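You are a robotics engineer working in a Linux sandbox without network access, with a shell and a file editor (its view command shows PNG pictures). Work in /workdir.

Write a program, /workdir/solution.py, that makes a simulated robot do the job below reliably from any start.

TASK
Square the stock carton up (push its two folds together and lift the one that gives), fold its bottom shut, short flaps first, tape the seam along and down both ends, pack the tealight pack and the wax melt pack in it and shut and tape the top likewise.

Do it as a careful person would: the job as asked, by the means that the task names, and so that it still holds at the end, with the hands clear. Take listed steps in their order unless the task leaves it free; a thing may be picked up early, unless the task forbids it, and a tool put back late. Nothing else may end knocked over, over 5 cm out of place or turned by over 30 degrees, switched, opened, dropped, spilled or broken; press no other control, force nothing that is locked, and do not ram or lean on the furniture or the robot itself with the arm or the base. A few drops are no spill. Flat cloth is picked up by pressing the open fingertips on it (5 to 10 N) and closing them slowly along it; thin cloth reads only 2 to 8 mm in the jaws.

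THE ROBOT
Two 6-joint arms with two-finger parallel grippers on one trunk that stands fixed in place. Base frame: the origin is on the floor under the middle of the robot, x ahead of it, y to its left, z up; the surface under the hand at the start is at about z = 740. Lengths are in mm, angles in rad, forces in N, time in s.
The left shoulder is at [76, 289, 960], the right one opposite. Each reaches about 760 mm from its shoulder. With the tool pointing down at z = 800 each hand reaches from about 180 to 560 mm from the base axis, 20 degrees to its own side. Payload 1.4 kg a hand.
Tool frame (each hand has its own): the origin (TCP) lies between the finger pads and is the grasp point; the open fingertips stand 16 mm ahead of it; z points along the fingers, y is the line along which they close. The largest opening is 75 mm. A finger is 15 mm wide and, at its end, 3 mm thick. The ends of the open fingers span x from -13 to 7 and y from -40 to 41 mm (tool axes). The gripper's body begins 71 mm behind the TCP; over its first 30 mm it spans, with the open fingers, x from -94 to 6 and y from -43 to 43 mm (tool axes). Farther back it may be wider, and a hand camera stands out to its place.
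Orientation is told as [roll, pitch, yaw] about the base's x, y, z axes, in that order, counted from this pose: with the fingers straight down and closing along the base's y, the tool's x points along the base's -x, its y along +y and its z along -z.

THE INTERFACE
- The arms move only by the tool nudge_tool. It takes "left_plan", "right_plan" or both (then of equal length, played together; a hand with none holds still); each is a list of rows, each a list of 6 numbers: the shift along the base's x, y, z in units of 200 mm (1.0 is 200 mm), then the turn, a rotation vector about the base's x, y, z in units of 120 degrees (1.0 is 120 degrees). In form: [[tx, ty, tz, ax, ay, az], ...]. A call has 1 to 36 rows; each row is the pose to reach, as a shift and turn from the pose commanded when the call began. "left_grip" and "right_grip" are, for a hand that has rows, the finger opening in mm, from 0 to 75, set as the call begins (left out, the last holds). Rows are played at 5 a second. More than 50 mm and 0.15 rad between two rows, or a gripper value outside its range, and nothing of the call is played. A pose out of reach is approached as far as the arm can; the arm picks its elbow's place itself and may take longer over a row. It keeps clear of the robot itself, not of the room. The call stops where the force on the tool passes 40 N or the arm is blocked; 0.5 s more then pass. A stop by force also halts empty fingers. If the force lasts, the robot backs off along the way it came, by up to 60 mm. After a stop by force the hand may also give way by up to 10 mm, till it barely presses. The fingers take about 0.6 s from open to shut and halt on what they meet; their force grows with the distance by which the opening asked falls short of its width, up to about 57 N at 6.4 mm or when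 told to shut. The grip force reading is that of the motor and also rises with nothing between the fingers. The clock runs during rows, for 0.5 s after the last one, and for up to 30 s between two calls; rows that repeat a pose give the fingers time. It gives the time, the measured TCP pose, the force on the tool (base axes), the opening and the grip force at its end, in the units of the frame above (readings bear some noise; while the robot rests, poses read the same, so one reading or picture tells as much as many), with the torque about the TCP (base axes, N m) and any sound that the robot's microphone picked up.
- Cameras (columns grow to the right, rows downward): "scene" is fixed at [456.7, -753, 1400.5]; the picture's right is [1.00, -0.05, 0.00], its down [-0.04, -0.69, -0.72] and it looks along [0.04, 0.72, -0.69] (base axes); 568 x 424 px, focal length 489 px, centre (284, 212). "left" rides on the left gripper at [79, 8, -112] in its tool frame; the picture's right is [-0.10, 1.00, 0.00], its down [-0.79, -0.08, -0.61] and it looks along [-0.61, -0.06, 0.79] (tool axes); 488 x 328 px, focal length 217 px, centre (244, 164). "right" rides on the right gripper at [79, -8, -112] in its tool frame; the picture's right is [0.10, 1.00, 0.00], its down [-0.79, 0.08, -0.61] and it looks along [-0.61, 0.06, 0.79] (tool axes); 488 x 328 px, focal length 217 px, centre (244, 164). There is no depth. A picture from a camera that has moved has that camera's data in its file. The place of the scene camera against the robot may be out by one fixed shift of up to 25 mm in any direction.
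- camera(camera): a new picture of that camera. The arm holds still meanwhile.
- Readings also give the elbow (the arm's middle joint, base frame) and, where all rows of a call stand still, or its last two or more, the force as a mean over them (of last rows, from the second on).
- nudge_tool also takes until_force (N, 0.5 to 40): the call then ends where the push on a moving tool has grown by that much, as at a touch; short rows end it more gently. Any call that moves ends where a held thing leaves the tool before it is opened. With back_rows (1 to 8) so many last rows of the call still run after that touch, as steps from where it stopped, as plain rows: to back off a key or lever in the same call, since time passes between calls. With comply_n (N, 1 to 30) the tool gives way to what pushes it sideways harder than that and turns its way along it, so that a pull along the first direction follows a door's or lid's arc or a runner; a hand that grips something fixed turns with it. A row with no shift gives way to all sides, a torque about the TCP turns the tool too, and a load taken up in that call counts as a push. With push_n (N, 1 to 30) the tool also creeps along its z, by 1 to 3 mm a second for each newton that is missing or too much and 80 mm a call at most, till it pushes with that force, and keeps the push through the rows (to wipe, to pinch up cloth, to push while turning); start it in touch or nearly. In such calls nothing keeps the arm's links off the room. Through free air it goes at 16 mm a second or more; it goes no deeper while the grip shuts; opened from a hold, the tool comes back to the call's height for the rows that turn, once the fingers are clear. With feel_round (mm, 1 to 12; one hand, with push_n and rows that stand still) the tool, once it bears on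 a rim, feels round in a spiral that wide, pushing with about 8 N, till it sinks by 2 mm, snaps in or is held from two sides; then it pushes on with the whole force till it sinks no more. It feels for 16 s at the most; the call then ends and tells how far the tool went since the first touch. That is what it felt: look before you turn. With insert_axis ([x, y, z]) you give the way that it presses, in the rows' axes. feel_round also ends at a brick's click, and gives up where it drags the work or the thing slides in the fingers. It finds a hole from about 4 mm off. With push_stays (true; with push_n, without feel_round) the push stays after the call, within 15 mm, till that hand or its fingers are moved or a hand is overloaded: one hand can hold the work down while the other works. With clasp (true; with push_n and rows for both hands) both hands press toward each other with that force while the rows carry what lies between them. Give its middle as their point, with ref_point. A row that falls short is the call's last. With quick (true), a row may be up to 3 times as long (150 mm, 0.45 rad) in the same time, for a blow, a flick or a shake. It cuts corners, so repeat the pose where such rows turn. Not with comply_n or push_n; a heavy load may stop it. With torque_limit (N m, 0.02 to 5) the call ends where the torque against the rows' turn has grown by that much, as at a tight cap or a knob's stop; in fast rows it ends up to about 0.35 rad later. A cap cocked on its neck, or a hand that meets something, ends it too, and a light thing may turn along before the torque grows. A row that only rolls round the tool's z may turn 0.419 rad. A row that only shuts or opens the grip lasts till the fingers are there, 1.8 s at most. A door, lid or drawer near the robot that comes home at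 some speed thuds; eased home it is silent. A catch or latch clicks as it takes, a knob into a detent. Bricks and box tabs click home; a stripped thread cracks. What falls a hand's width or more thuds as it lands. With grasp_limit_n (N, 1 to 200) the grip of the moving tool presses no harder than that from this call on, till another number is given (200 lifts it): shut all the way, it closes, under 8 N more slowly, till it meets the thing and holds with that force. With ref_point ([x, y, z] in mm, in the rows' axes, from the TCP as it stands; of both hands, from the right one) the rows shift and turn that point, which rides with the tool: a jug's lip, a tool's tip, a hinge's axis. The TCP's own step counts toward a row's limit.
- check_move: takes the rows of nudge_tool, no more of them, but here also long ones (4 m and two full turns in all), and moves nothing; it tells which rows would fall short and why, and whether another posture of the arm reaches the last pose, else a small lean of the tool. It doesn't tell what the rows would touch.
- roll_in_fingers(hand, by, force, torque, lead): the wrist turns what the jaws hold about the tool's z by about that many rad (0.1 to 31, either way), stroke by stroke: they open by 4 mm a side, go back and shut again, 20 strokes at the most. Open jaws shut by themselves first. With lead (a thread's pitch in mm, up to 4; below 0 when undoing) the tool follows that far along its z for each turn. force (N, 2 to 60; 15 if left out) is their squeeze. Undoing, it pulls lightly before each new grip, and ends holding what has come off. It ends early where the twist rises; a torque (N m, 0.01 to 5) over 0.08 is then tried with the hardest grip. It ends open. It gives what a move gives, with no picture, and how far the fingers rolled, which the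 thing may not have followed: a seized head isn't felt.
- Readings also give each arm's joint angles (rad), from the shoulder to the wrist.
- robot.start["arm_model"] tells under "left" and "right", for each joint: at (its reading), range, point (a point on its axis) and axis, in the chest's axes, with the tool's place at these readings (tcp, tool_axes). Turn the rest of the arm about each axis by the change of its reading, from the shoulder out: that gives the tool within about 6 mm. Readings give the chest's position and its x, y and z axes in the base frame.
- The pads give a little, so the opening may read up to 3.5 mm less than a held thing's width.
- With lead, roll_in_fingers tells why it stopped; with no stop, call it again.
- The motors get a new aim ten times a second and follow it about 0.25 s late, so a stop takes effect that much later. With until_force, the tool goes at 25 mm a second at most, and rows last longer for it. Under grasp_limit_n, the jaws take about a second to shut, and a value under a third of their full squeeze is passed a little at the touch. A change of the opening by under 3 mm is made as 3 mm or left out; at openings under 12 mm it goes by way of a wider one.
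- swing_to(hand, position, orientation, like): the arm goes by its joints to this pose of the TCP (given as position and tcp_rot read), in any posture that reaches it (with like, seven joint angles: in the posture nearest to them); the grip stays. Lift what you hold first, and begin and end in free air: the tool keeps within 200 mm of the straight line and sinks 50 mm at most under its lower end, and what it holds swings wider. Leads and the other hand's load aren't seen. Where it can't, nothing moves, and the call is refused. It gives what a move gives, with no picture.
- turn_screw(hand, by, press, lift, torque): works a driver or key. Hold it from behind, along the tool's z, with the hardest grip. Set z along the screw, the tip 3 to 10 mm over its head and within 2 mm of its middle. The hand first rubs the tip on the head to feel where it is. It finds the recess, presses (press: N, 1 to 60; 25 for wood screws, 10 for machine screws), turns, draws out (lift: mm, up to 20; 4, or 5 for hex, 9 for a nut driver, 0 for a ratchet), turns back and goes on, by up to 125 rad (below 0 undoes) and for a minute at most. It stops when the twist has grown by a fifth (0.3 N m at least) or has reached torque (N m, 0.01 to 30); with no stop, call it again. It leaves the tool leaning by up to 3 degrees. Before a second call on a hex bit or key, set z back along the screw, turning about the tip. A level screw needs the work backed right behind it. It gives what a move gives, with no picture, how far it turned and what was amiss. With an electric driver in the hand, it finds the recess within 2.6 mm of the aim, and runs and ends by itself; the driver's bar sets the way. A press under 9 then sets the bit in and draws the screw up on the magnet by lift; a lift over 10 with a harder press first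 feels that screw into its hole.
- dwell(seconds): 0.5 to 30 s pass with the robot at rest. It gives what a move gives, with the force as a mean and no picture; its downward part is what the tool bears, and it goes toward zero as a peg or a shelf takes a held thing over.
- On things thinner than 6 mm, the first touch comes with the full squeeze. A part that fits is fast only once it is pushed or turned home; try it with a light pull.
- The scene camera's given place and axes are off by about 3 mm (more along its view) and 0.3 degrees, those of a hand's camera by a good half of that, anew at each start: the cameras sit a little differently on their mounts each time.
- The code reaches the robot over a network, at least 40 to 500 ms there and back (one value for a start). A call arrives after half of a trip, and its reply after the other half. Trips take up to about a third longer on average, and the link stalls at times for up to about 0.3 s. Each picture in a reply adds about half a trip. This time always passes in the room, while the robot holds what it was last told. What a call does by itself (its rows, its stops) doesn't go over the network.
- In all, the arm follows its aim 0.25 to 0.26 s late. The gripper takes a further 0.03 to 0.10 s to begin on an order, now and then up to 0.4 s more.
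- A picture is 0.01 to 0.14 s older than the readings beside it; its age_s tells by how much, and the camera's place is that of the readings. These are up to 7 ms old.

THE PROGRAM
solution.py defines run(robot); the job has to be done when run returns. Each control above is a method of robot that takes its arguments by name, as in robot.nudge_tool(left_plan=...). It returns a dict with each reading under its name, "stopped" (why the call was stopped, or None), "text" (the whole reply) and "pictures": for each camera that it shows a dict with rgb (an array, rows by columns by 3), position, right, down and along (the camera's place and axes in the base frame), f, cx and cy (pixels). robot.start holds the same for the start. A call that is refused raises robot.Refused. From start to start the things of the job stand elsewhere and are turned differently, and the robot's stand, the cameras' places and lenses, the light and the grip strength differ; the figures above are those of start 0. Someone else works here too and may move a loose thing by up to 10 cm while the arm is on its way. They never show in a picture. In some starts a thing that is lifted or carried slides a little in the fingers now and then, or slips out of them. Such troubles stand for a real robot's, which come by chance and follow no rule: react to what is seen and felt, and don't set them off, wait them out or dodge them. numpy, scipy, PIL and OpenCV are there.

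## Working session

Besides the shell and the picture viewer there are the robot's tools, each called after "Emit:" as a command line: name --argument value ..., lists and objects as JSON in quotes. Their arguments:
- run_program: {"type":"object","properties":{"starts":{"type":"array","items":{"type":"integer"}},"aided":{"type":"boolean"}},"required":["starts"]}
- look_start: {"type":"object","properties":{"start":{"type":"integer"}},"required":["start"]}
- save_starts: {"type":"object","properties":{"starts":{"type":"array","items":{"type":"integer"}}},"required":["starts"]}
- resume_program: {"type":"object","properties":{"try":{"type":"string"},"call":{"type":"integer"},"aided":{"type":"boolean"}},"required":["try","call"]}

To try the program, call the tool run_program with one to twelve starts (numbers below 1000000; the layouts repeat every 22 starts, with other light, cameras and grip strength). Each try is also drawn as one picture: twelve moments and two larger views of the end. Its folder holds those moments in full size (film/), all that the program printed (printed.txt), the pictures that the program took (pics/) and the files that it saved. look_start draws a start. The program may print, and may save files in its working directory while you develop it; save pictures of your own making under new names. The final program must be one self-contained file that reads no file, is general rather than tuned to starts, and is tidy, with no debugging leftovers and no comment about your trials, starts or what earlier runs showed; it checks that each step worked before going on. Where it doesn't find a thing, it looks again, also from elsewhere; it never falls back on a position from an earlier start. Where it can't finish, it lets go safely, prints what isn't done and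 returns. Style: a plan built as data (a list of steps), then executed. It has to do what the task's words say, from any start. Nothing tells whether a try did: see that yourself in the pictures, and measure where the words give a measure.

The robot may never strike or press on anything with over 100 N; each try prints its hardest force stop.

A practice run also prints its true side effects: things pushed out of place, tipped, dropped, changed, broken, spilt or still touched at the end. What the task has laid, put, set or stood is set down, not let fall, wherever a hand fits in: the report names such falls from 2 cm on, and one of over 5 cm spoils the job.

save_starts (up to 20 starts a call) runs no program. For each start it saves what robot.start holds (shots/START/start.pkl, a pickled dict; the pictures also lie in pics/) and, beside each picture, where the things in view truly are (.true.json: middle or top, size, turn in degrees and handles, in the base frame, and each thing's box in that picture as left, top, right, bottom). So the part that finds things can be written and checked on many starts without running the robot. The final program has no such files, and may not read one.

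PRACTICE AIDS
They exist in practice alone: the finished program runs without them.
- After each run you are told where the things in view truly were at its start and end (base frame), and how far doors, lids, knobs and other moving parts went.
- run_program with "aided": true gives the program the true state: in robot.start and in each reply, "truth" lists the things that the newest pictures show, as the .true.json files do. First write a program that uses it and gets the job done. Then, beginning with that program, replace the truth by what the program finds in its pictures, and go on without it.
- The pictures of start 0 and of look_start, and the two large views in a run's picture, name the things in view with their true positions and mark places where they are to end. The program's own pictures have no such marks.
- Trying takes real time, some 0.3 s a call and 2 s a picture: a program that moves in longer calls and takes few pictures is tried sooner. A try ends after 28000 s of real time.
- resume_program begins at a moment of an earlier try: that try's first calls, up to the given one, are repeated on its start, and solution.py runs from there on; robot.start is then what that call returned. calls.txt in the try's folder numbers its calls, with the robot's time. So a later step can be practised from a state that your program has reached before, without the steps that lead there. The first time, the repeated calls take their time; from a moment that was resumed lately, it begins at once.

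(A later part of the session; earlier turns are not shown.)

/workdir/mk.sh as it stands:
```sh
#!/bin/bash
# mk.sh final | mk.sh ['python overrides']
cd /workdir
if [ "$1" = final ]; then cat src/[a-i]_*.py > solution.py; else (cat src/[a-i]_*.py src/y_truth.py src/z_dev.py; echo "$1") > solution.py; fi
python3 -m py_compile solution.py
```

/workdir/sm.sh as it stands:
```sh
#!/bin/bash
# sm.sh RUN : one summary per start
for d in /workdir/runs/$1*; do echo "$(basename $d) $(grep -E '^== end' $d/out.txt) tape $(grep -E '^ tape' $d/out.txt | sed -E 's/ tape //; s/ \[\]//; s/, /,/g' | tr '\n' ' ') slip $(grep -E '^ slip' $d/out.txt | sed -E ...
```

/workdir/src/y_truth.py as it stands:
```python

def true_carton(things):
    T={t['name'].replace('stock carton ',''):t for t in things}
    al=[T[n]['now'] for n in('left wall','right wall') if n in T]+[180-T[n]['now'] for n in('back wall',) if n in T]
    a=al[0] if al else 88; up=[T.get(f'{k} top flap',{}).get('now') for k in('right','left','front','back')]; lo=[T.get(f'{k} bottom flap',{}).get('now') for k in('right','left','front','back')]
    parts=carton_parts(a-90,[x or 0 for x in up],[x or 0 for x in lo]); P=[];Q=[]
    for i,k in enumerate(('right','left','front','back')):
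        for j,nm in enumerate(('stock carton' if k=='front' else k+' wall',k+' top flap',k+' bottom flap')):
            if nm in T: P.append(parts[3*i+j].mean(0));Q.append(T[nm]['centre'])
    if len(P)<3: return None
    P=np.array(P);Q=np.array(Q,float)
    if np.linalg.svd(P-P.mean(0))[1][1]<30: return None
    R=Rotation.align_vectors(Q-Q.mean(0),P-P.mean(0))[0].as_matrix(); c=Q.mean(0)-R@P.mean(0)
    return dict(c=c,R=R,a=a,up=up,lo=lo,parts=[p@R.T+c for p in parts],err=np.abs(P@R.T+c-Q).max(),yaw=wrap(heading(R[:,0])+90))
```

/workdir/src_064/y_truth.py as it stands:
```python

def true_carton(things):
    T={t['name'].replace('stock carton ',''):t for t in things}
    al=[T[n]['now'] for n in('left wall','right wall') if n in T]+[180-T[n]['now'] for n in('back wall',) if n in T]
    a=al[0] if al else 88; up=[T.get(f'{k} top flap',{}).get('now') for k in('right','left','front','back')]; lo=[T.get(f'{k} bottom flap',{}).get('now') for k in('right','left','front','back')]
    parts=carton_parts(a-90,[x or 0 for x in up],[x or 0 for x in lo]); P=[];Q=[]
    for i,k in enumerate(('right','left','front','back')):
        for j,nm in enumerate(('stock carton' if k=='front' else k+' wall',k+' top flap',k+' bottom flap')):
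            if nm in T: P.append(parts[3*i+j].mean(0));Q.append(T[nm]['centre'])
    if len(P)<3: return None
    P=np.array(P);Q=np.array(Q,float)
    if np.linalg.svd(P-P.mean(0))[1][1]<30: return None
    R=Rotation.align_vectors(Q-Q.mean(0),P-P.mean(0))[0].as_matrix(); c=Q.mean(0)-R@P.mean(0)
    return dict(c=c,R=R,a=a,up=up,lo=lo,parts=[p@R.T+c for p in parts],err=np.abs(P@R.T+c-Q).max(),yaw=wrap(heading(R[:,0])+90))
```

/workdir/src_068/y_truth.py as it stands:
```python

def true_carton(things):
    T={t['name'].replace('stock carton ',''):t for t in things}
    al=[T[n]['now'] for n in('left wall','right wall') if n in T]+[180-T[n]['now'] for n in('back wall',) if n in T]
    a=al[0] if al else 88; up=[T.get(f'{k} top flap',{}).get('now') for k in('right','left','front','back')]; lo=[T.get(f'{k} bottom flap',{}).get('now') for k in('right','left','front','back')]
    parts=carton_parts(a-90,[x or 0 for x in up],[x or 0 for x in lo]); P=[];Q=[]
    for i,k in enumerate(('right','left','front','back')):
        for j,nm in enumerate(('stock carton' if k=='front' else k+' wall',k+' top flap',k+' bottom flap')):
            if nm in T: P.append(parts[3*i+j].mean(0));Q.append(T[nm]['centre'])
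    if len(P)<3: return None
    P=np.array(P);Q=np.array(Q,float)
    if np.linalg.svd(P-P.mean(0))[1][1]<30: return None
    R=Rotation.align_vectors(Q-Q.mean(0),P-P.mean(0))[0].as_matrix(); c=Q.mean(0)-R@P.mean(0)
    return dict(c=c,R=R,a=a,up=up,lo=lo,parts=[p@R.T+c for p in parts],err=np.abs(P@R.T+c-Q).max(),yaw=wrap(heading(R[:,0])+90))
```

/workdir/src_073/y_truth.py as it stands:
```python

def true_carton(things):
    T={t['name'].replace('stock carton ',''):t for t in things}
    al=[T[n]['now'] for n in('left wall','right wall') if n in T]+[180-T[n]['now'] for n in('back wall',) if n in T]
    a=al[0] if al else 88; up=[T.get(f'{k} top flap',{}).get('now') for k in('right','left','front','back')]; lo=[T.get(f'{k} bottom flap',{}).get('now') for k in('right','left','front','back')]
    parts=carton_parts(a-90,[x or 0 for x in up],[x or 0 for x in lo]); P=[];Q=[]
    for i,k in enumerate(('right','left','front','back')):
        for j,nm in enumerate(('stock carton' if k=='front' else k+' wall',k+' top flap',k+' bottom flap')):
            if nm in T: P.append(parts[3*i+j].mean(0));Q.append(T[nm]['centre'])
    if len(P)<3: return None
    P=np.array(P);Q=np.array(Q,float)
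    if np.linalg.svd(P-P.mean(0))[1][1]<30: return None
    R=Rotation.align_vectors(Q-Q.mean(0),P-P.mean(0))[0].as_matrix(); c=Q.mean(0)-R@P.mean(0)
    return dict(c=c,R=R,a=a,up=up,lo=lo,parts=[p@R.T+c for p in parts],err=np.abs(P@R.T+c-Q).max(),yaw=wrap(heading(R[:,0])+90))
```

```bash
cd /workdir && ./sm.sh 074 | cut -c1-300; cat src/h_tape.py
```

```text
074_start110 == end call 442 real 1107 tape [1.0,1.0,1.0] [1.0,1.0,1.0]  slip (3,2,1).81 (4,2,-1).76 (3,2,4).64 (3,4,-0).85 (5,3,1).66 (2,4,2).79 
074_start111 == end call 425 real 1141 tape [1.0,1.0,1.0] [1.0,1.0,1.0]  slip (3,4,1).77 (2,0,0).71 (2,1,1).63 (2,-1,-0).77 (2,1,1).62 (4,-1,6).58 
074_start112 == end call 444 real 1198 tape [1.0,1.0,1.0] [1.0,1.0,1.0]  slip (3,3,1).80 (3,1,-1).81 (2,2,0).67 (4,3,-1).84 (3,4,1).70 (3,3,1).83 
074_start113 == end call 424 real 1041 tape [1.0,1.0,1.0] [1.0,1.0,1.0]  slip (1,-2,5).62 (5,1,-1).86 (2,3,0).73 (2,1,-1).88 (2,4,1).73 (2,-3,6).57 
074_start114 == end call 444 real 1079 tape [1.0,1.0,1.0] [1.0,1.0,1.0]  slip (4,5,1).78 (3,2,-1).81 (1,5,1).75 (3,1,-0).86 (2,4,1).70 (1,4,2).83 
074_start115 == end call 431 real 1094 tape [1.0,1.0,1.0] [1.0,1.0,1.0]  slip (2,2,1).74 (1,1,-2).75 (3,3,1).68 (5,0,-0).83 (4,2,3).70 (4,-4,7).60 
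074_start116 == end call 427 real 1056 tape [1.0,1.0,1.0] [1.0,1.0,1.0]  slip (3,2,1).76 (3,-1,-1).81 (1,2,1).67 (3,2,-1).84 (4,4,1).68 (5,3,1).78 
074_start117 == end call 424 real 1061 tape [1.0,1.0,1.0] [1.0,1.0,1.0]  slip (3,2,1).82 (2,0,0).75 (2,3,2).62 (1,0,0).81 (-1,9,7).65 (2,-2,6).59 
074_start118 == end call 422 real 1113 tape [1.0,1.0,1.0] [1.0,1.0,1.0]  slip (3,3,2).80 (2,2,-1).79 (-1,10,5).69 (1,-1,-1).80 (2,2,1).65 (4,2,1).86 
074_start119 == end call 437 real 1199 tape [1.0,1.0,1.0] [1.0,1.0,1.0]  slip (3,3,0).80 (2,3,-1).75 (2,4,0).78 (3,3,-0).77 (2,5,1).79 (2,-4,6).58 
074_start121 == end call 495 real 1338 tape [1.0,1.0,1.0] [1.0,0.0,1.0] [1.0,1.0,1.0]  slip (1,1,4).58 (3,2,-2).73 (1,11,2).77 (4,4,-1).83 (3,6,0).67 (4,2,-0).82 (3,3,1).71 (3,2,-0).70 
074_start122 == end call 456 real 1140 tape [1.0,1.0,1.0] [1.0,1.0,1.0]  slip (-1,3,-1).81 (3,-0,-1).74 (1,5,2).66 (3,0,1).75 (3,3,7).81 (5,1,1).88 

    # ------------------------------------------------------------ taping

    def hold_down(self):
        arms, carton = self.arms, self.carton
        arms.travel({LEFT: over_seam(carton, 70, 100)}, grip=75)
        self.confirm_carton(LEFT)
        arms.go({LEFT: [over_seam(carton, 70, 50), over_seam(carton, 70, 22, 3)]}, step=15)
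        require(arms.tip(LEFT)[2] > carton.top[2] + 14 or min(carton.flaps[2:]) > 65, "the long flaps don't carry the fingers")
        arms.go({LEFT: over_seam(carton, 70, 0, HOLD_DOWN)}, step=8, hold=2, grip=45)
        require(arms.tip(LEFT)[2] < carton.top[2] + 14, "the flaps don't go down")

    def draw_tape(self):
        """Rolls one strip up the right end, along the seam and down the left end, and cuts it there.

        The left hand keeps the flaps down and the carton in its place.
        """
        arms, carton = self.arms, self.carton
        axes = np.column_stack([carton.along, carton.away, Z])
        origin, trim = carton.top.copy(), np.zeros(3)
        wall, deck, leg = END_WALL + ROLLER_RADIUS, ROLLER_RADIUS, -54
        in_air, on_top, on_wall = vec(1, 1, 1), vec(1, 0, 0), vec(0, 0, 1)

        def aim(along, height, lean, push=0.0, press=0.0):
            gun = gun_standing(origin + axes @ (vec(along, 0, height) + trim), carton.along, lean)
            return bearing_gun(slipped(gun, -self.slip), 0, axes @ vec(push, 0, -press))

        def roll(free, *stops, step=10, left=None):
            """Takes the roller through the stops and trims what it then lacks in the free directions."""
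            arms.go({RIGHT: [aim(*stop) for stop in stops], **({LEFT: left} if left else {})}, step=step, turn=0.08)
            p, R = slipped(gun_in_hand(arms.pose(RIGHT)), self.slip)
            at = axes.T @ (p + R @ ROLLER - origin)
            trim[:] += 0.6 * np.clip(vec(stops[-1][0], 0, stops[-1][1]) - at, -10, 10) * free
            return at

        def along_top(*places):
            return [roll(on_top, (along, deck, np.interp(along, (-100, -25, 100), (0, 10, 52)), 0, TOP_PRESS))
                    for along in places][-1]

        def along_end(side, lean, *heights):
            """Rolls along an end wall, and once more with more force where the tape isn't heard to run."""
            for start, stop in zip(heights, heights[1:]):
                arms.heard = ""
                roll(on_wall, (side * wall, stop, lean, -side * WALL_PRESS))
                if "rip" not in arms.heard:
                    roll(on_wall, *[(side * wall, height, lean, -side * MOST_WALL_PRESS) for height in (start, stop)])

        roll(in_air, (-150, 0, -8), step=25)
        roll(in_air, (-142, leg, -8), step=15)
        at = roll(on_wall, (-wall, leg, -8), (-wall, leg, -8, WALL_PRESS),
                  left=[arms.aim[LEFT], over_seam(carton, 70, 0, HOLD_DOWN, -5)])
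        require(abs(at[0] + wall) < 38, "the roller doesn't meet the carton's end")
        origin += (at[0] + wall - 4) * carton.along
        along_end(-1, -8, leg, -32)
        roll(on_wall, (-wall, -10, -8, WALL_PRESS))
        roll(0, (-wall, -8, -8, 1), (-wall, 10, -8), (-116, 21, -5), (-103, 19, -2), left=over_seam(carton, 70, 0, HOLD_DOWN))
        at = along_top(-100)
        require(abs(at[2] - deck) < 16, "the roller doesn't get on top")
        origin[2] += at[2] - deck + 2
        along_top(-75, -50, -25)

        arms.go({LEFT: [over_seam(carton, 70, 0, 3), over_seam(carton, 85, 28)]}, step=15)
        arms.go({LEFT: [beside_seam(carton, 60, 50, aside=80), beside_seam(carton, 32, 25)]}, grip=0)
        arms.go({LEFT: beside_seam(carton, 32, 0, 3)}, step=10, hold=1)
        arms.go({LEFT: beside_seam(carton, 32, 0, HOLD_DOWN)}, step=10)
        origin += 6 * carton.along
        along_top(0, 28, 55, 80)
        for _ in range(3):
            along_top(100)
            roll(0, (104, deck, 53, 0, 2), (118, 11, 54), (130, 0, 55), (131, -20, 55))
            at = roll(on_wall, (wall - 3, -20, 55), (wall, -22, 55, -WALL_PRESS),
                      left=[arms.aim[LEFT], beside_seam(carton, 32, 0, HOLD_DOWN, 4)])
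            if at[2] < -4:
                break
            origin += 10 * carton.along - 4 * Z
            trim[2] = 0
        else:
            raise Trouble("the roller doesn't get round the corner")
        along_end(1, 55, -22, -38, leg)
        arms.heard = ""
        for lean in (46, 39, 32, 25):
            roll(on_wall, (wall, leg, lean, -4.5))
            if "snap" in arms.heard:
                break
        roll(0, (wall + 8, leg, lean), (155, leg, lean), (168, -20, 25), (168, 45, 12),
             left=beside_seam(carton, 32, 0, HOLD_DOWN), step=15)
        arms.go({LEFT: [beside_seam(carton, 32, 0, 2), beside_seam(carton, 32, 40), beside_seam(carton, 85, 80, aside=110)]},
                step=15)

    def seal(self, x, y, yaw):
        """Tapes the carton, turned so that both arms reach along its seam, and looks the strip over."""
        self.ready_gun()
        if min(self.carton.flaps[2:]) < FOLDED:
            self.fold_long_flaps(x, y, yaw)
        self.turn_to(x, y, yaw)
        require(min(self.carton.flaps[2:]) > FOLDED, "the long flaps stand open")
        self.hold_down()
        self.take_gun(0)
        arms, carton, lay_gun = self.arms, self.carton, self.set_down
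        start = bearing_gun(gun_standing(carton.top - 170 * carton.along + 70 * Z, carton.along, -5))

        def carry_back():
            p, R = gun_in_hand(arms.pose(RIGHT))
            roller = p + R @ ROLLER - carton.top
            p = p + np.copysign(40, roller @ carton.along) * carton.along * (roller[2] < 0)
            arms.go({RIGHT: [bearing_gun((p + up * Z, R)) for up in (0, max(0, 70 - roller[2]))]}, step=15)
            arms.travel({RIGHT: start}, step=25, turn=0.1)
            self.set_down = lay_gun
            lay_gun()

        arms.travel({RIGHT: start}, step=25, turn=0.1)
        self.set_down = carry_back
        self.see_slip(0)
        require(abs(self.slip[2]) < 12, "the tape gun has sagged in the fingers")
        self.draw_tape()
        carry_back()
        self.see_carton(carton.changed(flaps=SHUT))
        self.turn_to(x, y, 0)
        cover = tape_cover(self.see_carton(), self.carton)
        require(min(cover) > 0.7, "the tape doesn't cover the seam and both ends")

    # ------------------------------------------------------------ leaving off

    def back_off(self):
        """Sets down what is held, lets go of the carton and draws the hands back."""
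        arms = self.arms
        holding = [hand for hand in HANDS if self.set_down and arms.holds(hand) and arms.opening(hand) > 12]
        trouble = holding and self.attempt(self.set_down)
        for hand in set(HANDS) - set(holding):
            p, R = arms.pose(hand)
            arms.go({hand: (p, R)}, grip=min(75, arms.opening(hand) + 15), hold=2, grasp_limit_n=200)
            if p[2] < CLEAR_HEIGHT:
                arms.go({hand: [within_reach(hand, (p - 50 * R[:, 2] + up * Z, R)) for up in (10, 70)]}, step=20)
        require(not trouble, trouble)
        self.set_down = None

    def clear_hands(self):
        self.arms.travel(each(resting))
```

```bash
cd /workdir && cat sh.py; ls runs/074_start121/; ls runs/074_start121/pics | sed -n 1,400p | tr '\n' ' ' | cut -c1-600; grep -n "def tape_cover" -A32 src/c_things.py
```

```text
import sys
from cal import *
L=logged(sys.argv[1]); ims=[]
for k in eval('np.r_['+sys.argv[2]+']'):
    e=L[k]; v=view_of(e); im=draw(v,true_groups([t for x in L if x['call']>=e['call']-1 and x['call']<=e['call']+1 for t in x['truth'] or []])) if 'n' not in sys.argv[5:] else v.rgb.astype(np.uint8)
    cv2.putText(im,f"{k} {e['cam'][0]} {e['where']}",(4,14),0,0.5,(255,0,255),1); ims.append(im)
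    if 'c' in sys.argv[5:]: ims.append(PAL[v.classes])
sheet(ims,cols=int(sys.argv[3]),s=float(sys.argv[4]))
calls.txt
film
film.png
log.pkl
out.txt
pics
printed.txt
solution.py
states.pkl
000_left.json 000_left.png 000_right.json 000_right.png 000_scene.json 000_scene.png 006_left.json 006_left.png 007_right.json 007_right.png 009_left.json 009_left.png 010_right.json 010_right.png 013_left.json 013_left.png 014_right.json 014_right.png 016_left.json 016_left.png 017_right.json 017_right.png 020_left.json 020_left.png 030_left.json 030_left.png 033_left.json 033_left.png 043_left.json 043_left.png 046_left.json 046_left.png 047_right.json 047_right.png 049_left.json 049_left.png 050_right.json 050_right.png 057_left.json 057_left.png 058_right.json 058_right.png 060_right.json 
122:def tape_cover(views, carton):
123-    """The taped share of the seam and of the stretch down each end."""
124-    seam = carton.top + np.linspace(-100, 100, 21)[:, None] * carton.along
125-    shares = [tape_on(views, seam, carton.away, Z).mean()]
126-    for side in (1, -1):
127-        end = carton.top + side * (HALF_LONG + CARD_THICK) * carton.along - np.linspace(12, 40, 8)[:, None] * Z
128-        shares.append(tape_on(views, end, carton.away, side * carton.along).mean())
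129-    return shares
130-
131-
132-class Pack:
133-    """A pack by its colour and size, lying at values = (x, y, heading of its length)."""
134-
135-    def __init__(self, name, colour, size):
136-        self.name, self.colour, self.size = name, colour, vec(*size)
137-        self.values, self.floor = [None] * 3, TABLE
138-
139-    @property
140-    def centre(self):
141-        return vec(*self.values[:2], self.floor + self.size[2] / 2)
142-
143-    @property
144-    def axis(self):
145-        return rot(Z, self.values[2]) @ X
146-
147-    def model(self, values):
148-        body = block(vec(*values[:2], self.floor + self.size[2] / 2), *(rot(Z, values[2]) * self.size / 2).T)
149-        return [((self.colour,), (PALE, FLOOR, CARD), [body])]
150-
151-    def sits_at(self, view, seat):
152-        """Whether the held pack still has its seat: its middle along the tool's x and z, and its tilt."""
153-        def model(values):
154-            p, R = view.pose
```

```bash
cd /workdir && cp -r src src_074 && ./mk.sh final && wc -l solution.py && grep -n "truth\|open(" solution.py | head
```

```text
1662 solution.py
```

Emit:
run_program --starts '[208,209,210,211,212,213,214,215,216,217,218,219]' --aided false

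```text
start 208: the program ran to its end; ended at 922 s after 464 calls; force stops 0; side effects: none; picture: runs/075_start208/film.png
truly, at the start (base frame, mm): stock carton middle [497.0, -201.0, 742.0], turned -78.0 degrees; tealight pack middle [418.0, 133.0, 760.0], turned 67.0 degrees; stock carton inside top [453.0, -210.0, 823.0], turned -78.0 degrees; wax melt pack middle [519.0, 56.0, 758.0], turned 108.0 degrees; stock carton left bottom flap middle [405.0, -190.0, 748.0], turned to 0.0 degrees (shut 90.0, open 0.0); stock carton front bottom flap middle [407.0, -220.0, 742.0], turned to 0.0 degrees (shut 90.0, open 0.0); stock carton left wall middle [490.0, -172.0, 748.0], turned to 2.0 degrees (shut 90.0, open 0.0); stock carton back bottom flap middle [441.0, -377.0, 751.0], turned to 0.0 degrees (shut 90.0, open 0.0); stock carton back wall middle [530.0, -357.0, 751.0], turned to 178.0 degrees (shut 90.0, open 0.0); stock carton left top flap middle [576.0, -153.0, 748.0], turned to 0.0 degrees (shut 90.0, open 0.0); stock carton front top flap middle [586.0, -182.0, 742.0], turned to 0.0 degrees (shut 90.0, open 0.0); stock carton back top flap middle [619.0, -338.0, 751.0], turned to 0.0 degrees (shut 90.0, open 0.0)
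truly, at the end (base frame, mm): stock carton middle [546.0, -39.0, 792.0], turned -92.0 degrees; stock carton right top flap middle [461.0, -111.0, 838.0], turned to 92.2 degrees (shut 90.0, open 0.0); stock carton right wall middle [461.0, -151.0, 792.0], turned to 88.1 degrees (shut 90.0, open 0.0); stock carton back top flap middle [423.0, -41.0, 843.0], turned to 90.2 degrees (shut 90.0, open 0.0); stock carton left wall middle [467.0, 72.0, 792.0], turned to 88.1 degrees (shut 90.0, open 0.0); stock carton left top flap middle [467.0, 32.0, 839.0], turned to 90.0 degrees (shut 90.0, open 0.0); stock carton back wall middle [382.0, -40.0, 792.0], turned to 91.9 degrees (shut 90.0, open 0.0); stock carton front top flap middle [505.0, -38.0, 843.0], turned to 90.3 degrees (shut 90.0, open 0.0); blue tape gun middle [501.0, -593.0, 769.0], turned 10.0 degrees
truly, parts that move: stock carton left bottom flap turns from 90 (shut) to 0 (open) degrees: 0 at the start, -1.5 to 162.4 on the way, 89.7 at the end; stock carton front bottom flap turns from 90 (shut) to 0 (open) degrees: 0 at the start, -1.5 to 90.6 on the way, 90 at the end; stock carton left wall turns from 90 (shut) to 0 (open) degrees: 2 at the start, 2 to 135 on the way, 88.1 at the end; stock carton back bottom flap turns from 90 (shut) to 0 (open) degrees: 0 at the start, 0 to 90.8 on the way, 90 at the end; stock carton back wall turns from 90 (shut) to 0 (open) degrees: 178 at the start, 45 to 178 on the way, 91.9 at the end; stock carton left top flap turns from 90 (shut) to 0 (open) degrees: 0 at the start, -17.6 to 118.9 on the way, 90 at the end; stock carton front top flap turns from 90 (shut) to 0 (open) degrees: 0 at the start, 0 to 90.3 on the way, 90.3 at the end; stock carton back top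 flap turns from 90 (shut) to 0 (open) degrees: 0 at the start, -1.6 to 90.3 on the way, 90.2 at the end
Could not square the carton up: the carton is not square
Could not square the carton up: the carton is not square
Could not square the carton up: the carton is not square

start 209: the program ran to its end; ended at 999 s after 511 calls; force stops 0; side effects: none; picture: runs/075_start209/film.png
truly, at the start (base frame, mm): tealight pack middle [363.0, 115.0, 760.0], turned 99.0 degrees; stock carton inside top [494.0, -140.0, 823.0], turned -113.0 degrees; wax melt pack middle [600.0, 87.0, 758.0], turned -24.0 degrees; stock carton back bottom flap middle [389.0, -269.0, 751.0], turned to 0.0 degrees (shut 90.0, open 0.0); stock carton right bottom flap middle [381.0, -299.0, 745.0], turned to -0.0 degrees (shut 90.0, open 0.0); stock carton front bottom flap middle [451.0, -122.0, 742.0], turned to 0.0 degrees (shut 90.0, open 0.0); stock carton left bottom flap middle [466.0, -96.0, 748.0], turned to 0.0 degrees (shut 90.0, open 0.0); stock carton back wall middle [473.0, -305.0, 751.0], turned to 178.0 degrees (shut 90.0, open 0.0); stock carton right wall middle [462.0, -333.0, 745.0], turned to 2.0 degrees (shut 90.0, open 0.0); stock carton left wall middle [547.0, -129.0, 748.0], turned to 2.0 degrees (shut 90.0, open 0.0); stock carton back top flap middle [558.0, -340.0, 751.0], turned to 0.0 degrees (shut 90.0, open 0.0); stock carton right top flap middle [542.0, -366.0, 745.0], turned to -0.0 degrees (shut 90.0, open 0.0); stock carton front top flap middle [619.0, -192.0, 742.0], turned to 0.0 degrees (shut 90.0, open 0.0); stock carton left top flap middle [627.0, -163.0, 748.0], turned to 0.0 degrees (shut 90.0, open 0.0)
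truly, at the end (base frame, mm): stock carton middle [555.0, -38.0, 792.0], turned -95.0 degrees; stock carton right top flap middle [465.0, -104.0, 837.0], turned to 93.5 degrees (shut 90.0, open 0.0); stock carton right wall middle [463.0, -145.0, 792.0], turned to 87.6 degrees (shut 90.0, open 0.0); stock carton back top flap middle [432.0, -33.0, 843.0], turned to 90.3 degrees (shut 90.0, open 0.0); stock carton left wall middle [483.0, 78.0, 792.0], turned to 87.6 degrees (shut 90.0, open 0.0); stock carton left top flap middle [481.0, 37.0, 839.0], turned to 90.0 degrees (shut 90.0, open 0.0); stock carton back wall middle [391.0, -29.0, 792.0], turned to 92.4 degrees (shut 90.0, open 0.0); stock carton front top flap middle [514.0, -34.0, 843.0], turned to 90.3 degrees (shut 90.0, open 0.0)
truly, parts that move: stock carton back bottom flap turns from 90 (shut) to 0 (open) degrees: 0 at the start, -0.6 to 90.5 on the way, 90 at the end; stock carton right bottom flap turns from 90 (shut) to 0 (open) degrees: -0 at the start, -4.6 to 161.3 on the way, 89.7 at the end; stock carton front bottom flap turns from 90 (shut) to 0 (open) degrees: 0 at the start, -1.5 to 90.5 on the way, 90 at the end; stock carton left bottom flap turns from 90 (shut) to 0 (open) degrees: 0 at the start, -2.2 to 159.1 on the way, 89.7 at the end; stock carton back wall turns from 90 (shut) to 0 (open) degrees: 178 at the start, 45 to 178 on the way, 92.4 at the end; stock carton right wall turns from 90 (shut) to 0 (open) degrees: 2 at the start, 2 to 135 on the way, 87.6 at the end; stock carton left wall turns from 90 (shut) to 0 (open) degrees: 2 at the start, 2 to 135 on the way, 87.6 at the end; stock carton back top flap turns from 90 (shut) to 0 (open) degrees: 0 at the start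, -1.5 to 90.4 on the way, 90.3 at the end
Could not tape the top: the tape doesn't cover the seam and both ends

start 210: the program ran to its end; ended at 810 s after 427 calls; force stops 0; side effects: none; picture: runs/075_start210/film.png
truly, at the start (base frame, mm): stock carton middle [501.0, 32.0, 742.0], turned -92.0 degrees; tealight pack middle [516.0, 253.0, 760.0], turned 102.0 degrees; stock carton inside top [456.0, 34.0, 823.0], turned -92.0 degrees; wax melt pack middle [708.0, 231.0, 758.0], turned -140.0 degrees; stock carton back bottom flap middle [403.0, -124.0, 751.0], turned to 0.0 degrees (shut 90.0, open 0.0); stock carton back wall middle [494.0, -128.0, 751.0], turned to 178.0 degrees (shut 90.0, open 0.0); stock carton front bottom flap middle [409.0, 36.0, 742.0], turned to 0.0 degrees (shut 90.0, open 0.0); stock carton left bottom flap middle [415.0, 66.0, 748.0], turned to 0.0 degrees (shut 90.0, open 0.0); stock carton left wall middle [502.0, 62.0, 748.0], turned to 2.0 degrees (shut 90.0, open 0.0); stock carton back top flap middle [586.0, -131.0, 751.0], turned to 0.0 degrees (shut 90.0, open 0.0); stock carton front top flap middle [592.0, 28.0, 742.0], turned to 0.0 degrees (shut 90.0, open 0.0); stock carton left top flap middle [589.0, 59.0, 748.0], turned to 0.0 degrees (shut 90.0, open 0.0)
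truly, at the end (base frame, mm): stock carton middle [564.0, -31.0, 792.0], turned -87.0 degrees; stock carton right top flap middle [485.0, -111.0, 837.0], turned to 92.4 degrees (shut 90.0, open 0.0); stock carton right wall middle [489.0, -151.0, 792.0], turned to 87.7 degrees (shut 90.0, open 0.0); stock carton back top flap middle [442.0, -45.0, 843.0], turned to 90.2 degrees (shut 90.0, open 0.0); stock carton back wall middle [401.0, -47.0, 792.0], turned to 92.3 degrees (shut 90.0, open 0.0); stock carton left wall middle [475.0, 72.0, 792.0], turned to 87.7 degrees (shut 90.0, open 0.0); stock carton left top flap middle [480.0, 32.0, 839.0], turned to 90.0 degrees (shut 90.0, open 0.0); stock carton front top flap middle [523.0, -34.0, 843.0], turned to 90.3 degrees (shut 90.0, open 0.0); blue tape gun middle [609.0, -445.0, 769.0], turned 9.0 degrees
truly, parts that move: stock carton back bottom flap turns from 90 (shut) to 0 (open) degrees: 0 at the start, -0.6 to 90.5 on the way, 90 at the end; stock carton back wall turns from 90 (shut) to 0 (open) degrees: 178 at the start, 45 to 178 on the way, 92.3 at the end; stock carton front bottom flap turns from 90 (shut) to 0 (open) degrees: 0 at the start, -1.5 to 90.5 on the way, 90 at the end; stock carton left bottom flap turns from 90 (shut) to 0 (open) degrees: 0 at the start, -5.4 to 158.7 on the way, 89.7 at the end; stock carton left wall turns from 90 (shut) to 0 (open) degrees: 2 at the start, 2 to 135 on the way, 87.7 at the end; stock carton back top flap turns from 90 (shut) to 0 (open) degrees: 0 at the start, -1.5 to 90.3 on the way, 90.2 at the end; stock carton front top flap turns from 90 (shut) to 0 (open) degrees: 0 at the start, -1.5 to 90.3 on the way, 90.3 at the end; stock carton left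 top flap turns from 90 (shut) to 0 (open) degrees: 0 at the start, -18.3 to 116.5 on the way, 90 at the end

start 211: the program ran to its end; ended at 1036 s after 431 calls; force stops 0; side effects: none; picture: runs/075_start211/film.png
truly, at the start (base frame, mm): tealight pack middle [496.0, 52.0, 760.0], turned -30.0 degrees; stock carton inside top [482.0, -128.0, 823.0], turned -123.0 degrees; wax melt pack middle [493.0, 261.0, 758.0], turned -14.0 degrees; stock carton back bottom flap middle [356.0, -238.0, 751.0], turned to 0.0 degrees (shut 90.0, open 0.0); stock carton right bottom flap middle [343.0, -265.0, 745.0], turned to -0.0 degrees (shut 90.0, open 0.0); stock carton front bottom flap middle [442.0, -103.0, 742.0], turned to 0.0 degrees (shut 90.0, open 0.0); stock carton left bottom flap middle [462.0, -80.0, 748.0], turned to 0.0 degrees (shut 90.0, open 0.0); stock carton back wall middle [433.0, -287.0, 751.0], turned to 178.0 degrees (shut 90.0, open 0.0); stock carton right wall middle [417.0, -312.0, 745.0], turned to 2.0 degrees (shut 90.0, open 0.0); stock carton left wall middle [536.0, -127.0, 748.0], turned to 2.0 degrees (shut 90.0, open 0.0); stock carton back top flap middle [510.0, -336.0, 751.0], turned to 0.0 degrees (shut 90.0, open 0.0); stock carton right top flap middle [491.0, -359.0, 745.0], turned to -0.0 degrees (shut 90.0, open 0.0); stock carton front top flap middle [596.0, -201.0, 742.0], turned to 0.0 degrees (shut 90.0, open 0.0); stock carton left top flap middle [609.0, -174.0, 748.0], turned to 0.0 degrees (shut 90.0, open 0.0); blue tape gun middle [502.0, -541.0, 769.0], turned 10.0 degrees
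truly, at the end (base frame, mm): stock carton middle [552.0, -29.0, 792.0], turned -86.0 degrees; stock carton right top flap middle [474.0, -109.0, 836.0], turned to 93.9 degrees (shut 90.0, open 0.0); stock carton right wall middle [478.0, -149.0, 792.0], turned to 87.7 degrees (shut 90.0, open 0.0); stock carton back top flap middle [430.0, -43.0, 843.0], turned to 90.2 degrees (shut 90.0, open 0.0); stock carton back wall middle [389.0, -46.0, 792.0], turned to 92.3 degrees (shut 90.0, open 0.0); stock carton left wall middle [463.0, 74.0, 792.0], turned to 87.7 degrees (shut 90.0, open 0.0); stock carton left top flap middle [467.0, 34.0, 839.0], turned to 90.0 degrees (shut 90.0, open 0.0); stock carton front top flap middle [511.0, -32.0, 843.0], turned to 90.3 degrees (shut 90.0, open 0.0); blue tape gun middle [489.0, -540.0, 769.0], turned 10.0 degrees
truly, parts that move: stock carton back bottom flap turns from 90 (shut) to 0 (open) degrees: 0 at the start, 0 to 90.5 on the way, 90 at the end; stock carton right bottom flap turns from 90 (shut) to 0 (open) degrees: -0 at the start, -1.6 to 160.9 on the way, 89.7 at the end; stock carton front bottom flap turns from 90 (shut) to 0 (open) degrees: 0 at the start, -1.5 to 90.5 on the way, 90 at the end; stock carton left bottom flap turns from 90 (shut) to 0 (open) degrees: 0 at the start, -4.1 to 158.6 on the way, 89.7 at the end; stock carton back wall turns from 90 (shut) to 0 (open) degrees: 178 at the start, 45 to 178 on the way, 92.3 at the end; stock carton right wall turns from 90 (shut) to 0 (open) degrees: 2 at the start, 2 to 135 on the way, 87.7 at the end; stock carton left wall turns from 90 (shut) to 0 (open) degrees: 2 at the start, 2 to 135 on the way, 87.7 at the end; stock carton back top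 flap turns from 90 (shut) to 0 (open) degrees: 0 at the start, -1.5 to 90.3 on the way, 90.2 at the end

start 212: the program ran to its end; ended at 876 s after 446 calls; force stops 0; side effects: none; picture: runs/075_start212/film.png
truly, at the start (base frame, mm): stock carton middle [525.0, -159.0, 742.0], turned -107.0 degrees; tealight pack middle [582.0, 51.0, 760.0], turned 149.0 degrees; stock carton inside top [483.0, -146.0, 823.0], turned -107.0 degrees; wax melt pack middle [739.0, 185.0, 758.0], turned 57.0 degrees; stock carton back bottom flap middle [391.0, -285.0, 751.0], turned to 0.0 degrees (shut 90.0, open 0.0); stock carton front bottom flap middle [438.0, -132.0, 742.0], turned to 0.0 degrees (shut 90.0, open 0.0); stock carton left bottom flap middle [451.0, -104.0, 748.0], turned to 0.0 degrees (shut 90.0, open 0.0); stock carton right bottom flap middle [386.0, -314.0, 745.0], turned to -0.0 degrees (shut 90.0, open 0.0); stock carton back wall middle [478.0, -312.0, 751.0], turned to 178.0 degrees (shut 90.0, open 0.0); stock carton left wall middle [534.0, -130.0, 748.0], turned to 2.0 degrees (shut 90.0, open 0.0); stock carton right wall middle [469.0, -341.0, 745.0], turned to 2.0 degrees (shut 90.0, open 0.0); stock carton back top flap middle [565.0, -339.0, 751.0], turned to 0.0 degrees (shut 90.0, open 0.0); stock carton front top flap middle [613.0, -186.0, 742.0], turned to 0.0 degrees (shut 90.0, open 0.0); stock carton left top flap middle [618.0, -156.0, 748.0], turned to 0.0 degrees (shut 90.0, open 0.0); stock carton right top flap middle [553.0, -366.0, 745.0], turned to -0.0 degrees (shut 90.0, open 0.0)
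truly, at the end (base frame, mm): stock carton middle [565.0, -31.0, 792.0], turned -89.0 degrees; stock carton right top flap middle [483.0, -107.0, 837.0], turned to 93.4 degrees (shut 90.0, open 0.0); stock carton right wall middle [485.0, -147.0, 792.0], turned to 87.6 degrees (shut 90.0, open 0.0); stock carton back top flap middle [443.0, -39.0, 843.0], turned to 90.2 degrees (shut 90.0, open 0.0); stock carton left wall middle [482.0, 76.0, 792.0], turned to 87.6 degrees (shut 90.0, open 0.0); stock carton back wall middle [402.0, -40.0, 792.0], turned to 92.4 degrees (shut 90.0, open 0.0); stock carton left top flap middle [484.0, 36.0, 839.0], turned to 90.0 degrees (shut 90.0, open 0.0); stock carton front top flap middle [525.0, -32.0, 843.0], turned to 90.3 degrees (shut 90.0, open 0.0); blue tape gun middle [545.0, -537.0, 769.0], turned 12.0 degrees
truly, parts that move: stock carton back bottom flap turns from 90 (shut) to 0 (open) degrees: 0 at the start, 0 to 90.7 on the way, 90 at the end; stock carton front bottom flap turns from 90 (shut) to 0 (open) degrees: 0 at the start, -1.5 to 90.5 on the way, 90 at the end; stock carton left bottom flap turns from 90 (shut) to 0 (open) degrees: 0 at the start, -0.8 to 158.5 on the way, 89.7 at the end; stock carton right bottom flap turns from 90 (shut) to 0 (open) degrees: -0 at the start, -1.8 to 161.9 on the way, 89.7 at the end; stock carton back wall turns from 90 (shut) to 0 (open) degrees: 178 at the start, 45 to 178 on the way, 92.4 at the end; stock carton left wall turns from 90 (shut) to 0 (open) degrees: 2 at the start, 2 to 135 on the way, 87.6 at the end; stock carton right wall turns from 90 (shut) to 0 (open) degrees: 2 at the start, 2 to 135 on the way, 87.6 at the end; stock carton back top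 flap turns from 90 (shut) to 0 (open) degrees: 0 at the start, -1.4 to 90.4 on the way, 90.2 at the end

start 213: the program ran to its end; ended at 923 s after 419 calls; force stops 0; side effects: none; picture: runs/075_start213/film.png
truly, at the start (base frame, mm): stock carton middle [354.0, -166.0, 742.0], turned -85.0 degrees; tealight pack middle [408.0, 130.0, 760.0], turned -120.0 degrees; stock carton inside top [310.0, -171.0, 823.0], turned -85.0 degrees; wax melt pack middle [608.0, 167.0, 758.0], turned -15.0 degrees; stock carton back bottom flap middle [278.0, -334.0, 751.0], turned to 0.0 degrees (shut 90.0, open 0.0); stock carton back wall middle [369.0, -326.0, 751.0], turned to 178.0 degrees (shut 90.0, open 0.0); stock carton front bottom flap middle [263.0, -175.0, 742.0], turned to 0.0 degrees (shut 90.0, open 0.0); stock carton left bottom flap middle [264.0, -145.0, 748.0], turned to 0.0 degrees (shut 90.0, open 0.0); stock carton left wall middle [352.0, -136.0, 748.0], turned to 2.0 degrees (shut 90.0, open 0.0); stock carton right bottom flap middle [285.0, -364.0, 745.0], turned to -0.0 degrees (shut 90.0, open 0.0); stock carton back top flap middle [460.0, -317.0, 751.0], turned to 0.0 degrees (shut 90.0, open 0.0); stock carton front top flap middle [445.0, -158.0, 742.0], turned to 0.0 degrees (shut 90.0, open 0.0); stock carton left top flap middle [439.0, -128.0, 748.0], turned to 0.0 degrees (shut 90.0, open 0.0); blue tape gun middle [452.0, -591.0, 769.0], turned 10.0 degrees
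truly, at the end (base frame, mm): stock carton middle [547.0, -38.0, 792.0], turned -92.0 degrees; stock carton right top flap middle [461.0, -109.0, 836.0], turned to 94.5 degrees (shut 90.0, open 0.0); stock carton right wall middle [461.0, -150.0, 792.0], turned to 87.6 degrees (shut 90.0, open 0.0); stock carton back top flap middle [424.0, -40.0, 843.0], turned to 90.2 degrees (shut 90.0, open 0.0); stock carton left wall middle [468.0, 74.0, 792.0], turned to 87.6 degrees (shut 90.0, open 0.0); stock carton left top flap middle [469.0, 33.0, 839.0], turned to 90.0 degrees (shut 90.0, open 0.0); stock carton back wall middle [383.0, -39.0, 792.0], turned to 92.4 degrees (shut 90.0, open 0.0); stock carton front top flap middle [506.0, -36.0, 843.0], turned to 90.3 degrees (shut 90.0, open 0.0); blue tape gun middle [453.0, -593.0, 769.0], turned 10.0 degrees
truly, parts that move: stock carton back bottom flap turns from 90 (shut) to 0 (open) degrees: 0 at the start, 0 to 90.6 on the way, 90 at the end; stock carton back wall turns from 90 (shut) to 0 (open) degrees: 178 at the start, 45 to 178 on the way, 92.4 at the end; stock carton front bottom flap turns from 90 (shut) to 0 (open) degrees: 0 at the start, -1.5 to 90.5 on the way, 90 at the end; stock carton left bottom flap turns from 90 (shut) to 0 (open) degrees: 0 at the start, -1.5 to 160 on the way, 89.7 at the end; stock carton left wall turns from 90 (shut) to 0 (open) degrees: 2 at the start, 2 to 135 on the way, 87.6 at the end; stock carton right bottom flap turns from 90 (shut) to 0 (open) degrees: -0 at the start, -2 to 161.6 on the way, 89.7 at the end; stock carton back top flap turns from 90 (shut) to 0 (open) degrees: 0 at the start, -1 to 90.3 on the way, 90.2 at the end; stock carton front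 top flap turns from 90 (shut) to 0 (open) degrees: 0 at the start, -0.7 to 90.3 on the way, 90.3 at the end

start 214: the program ran to its end; ended at 862 s after 415 calls; force stops 0; side effects: none; picture: runs/075_start214/film.png
truly, at the start (base frame, mm): tealight pack middle [560.0, 274.0, 760.0], turned -148.0 degrees; stock carton inside top [394.0, -54.0, 823.0], turned -77.0 degrees; wax melt pack middle [542.0, 145.0, 758.0], turned 109.0 degrees; blue tape gun middle [502.0, -491.0, 769.0], turned 10.0 degrees; stock carton back bottom flap middle [384.0, -221.0, 751.0], turned to 0.0 degrees (shut 90.0, open 0.0); stock carton back wall middle [473.0, -201.0, 751.0], turned to 178.0 degrees (shut 90.0, open 0.0)
truly, at the end (base frame, mm): stock carton middle [548.0, -27.0, 792.0], turned -87.0 degrees; stock carton right top flap middle [469.0, -106.0, 836.0], turned to 93.9 degrees (shut 90.0, open 0.0); stock carton right wall middle [472.0, -146.0, 792.0], turned to 87.6 degrees (shut 90.0, open 0.0); stock carton back top flap middle [426.0, -40.0, 843.0], turned to 90.2 degrees (shut 90.0, open 0.0); stock carton back wall middle [385.0, -41.0, 792.0], turned to 92.4 degrees (shut 90.0, open 0.0); stock carton left wall middle [462.0, 77.0, 792.0], turned to 87.6 degrees (shut 90.0, open 0.0); stock carton left top flap middle [465.0, 37.0, 839.0], turned to 90.0 degrees (shut 90.0, open 0.0); blue tape gun middle [506.0, -496.0, 769.0], turned 9.0 degrees; stock carton front top flap middle [508.0, -29.0, 843.0], turned to 90.3 degrees (shut 90.0, open 0.0)
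truly, parts that move: stock carton back bottom flap turns from 90 (shut) to 0 (open) degrees: 0 at the start, 0 to 90.5 on the way, 90 at the end; stock carton back wall turns from 90 (shut) to 0 (open) degrees: 178 at the start, 45 to 178 on the way, 92.4 at the end; stock carton left wall turns from 90 (shut) to 0 (open) degrees: 2 at the start, 2 to 135 on the way, 87.6 at the end; stock carton left top flap turns from 90 (shut) to 0 (open) degrees: 0 at the start, -17.8 to 118 on the way, 90 at the end; stock carton left bottom flap turns from 90 (shut) to 0 (open) degrees: 0 at the start, -2.1 to 160.5 on the way, 89.7 at the end; stock carton front top flap turns from 90 (shut) to 0 (open) degrees: 0 at the start, -0.8 to 90.3 on the way, 90.3 at the end; stock carton front bottom flap turns from 90 (shut) to 0 (open) degrees: 0 at the start, -1.5 to 90.5 on the way, 90 at the end; stock carton back top flap turns from 90 (shut) to 0 (open) degrees: 0 at the start, -1.7 to 90.4 on the way, 90.2 at the end

start 215: the program ran to its end; ended at 824 s after 424 calls; force stops 0; side effects: none; picture: runs/075_start215/film.png
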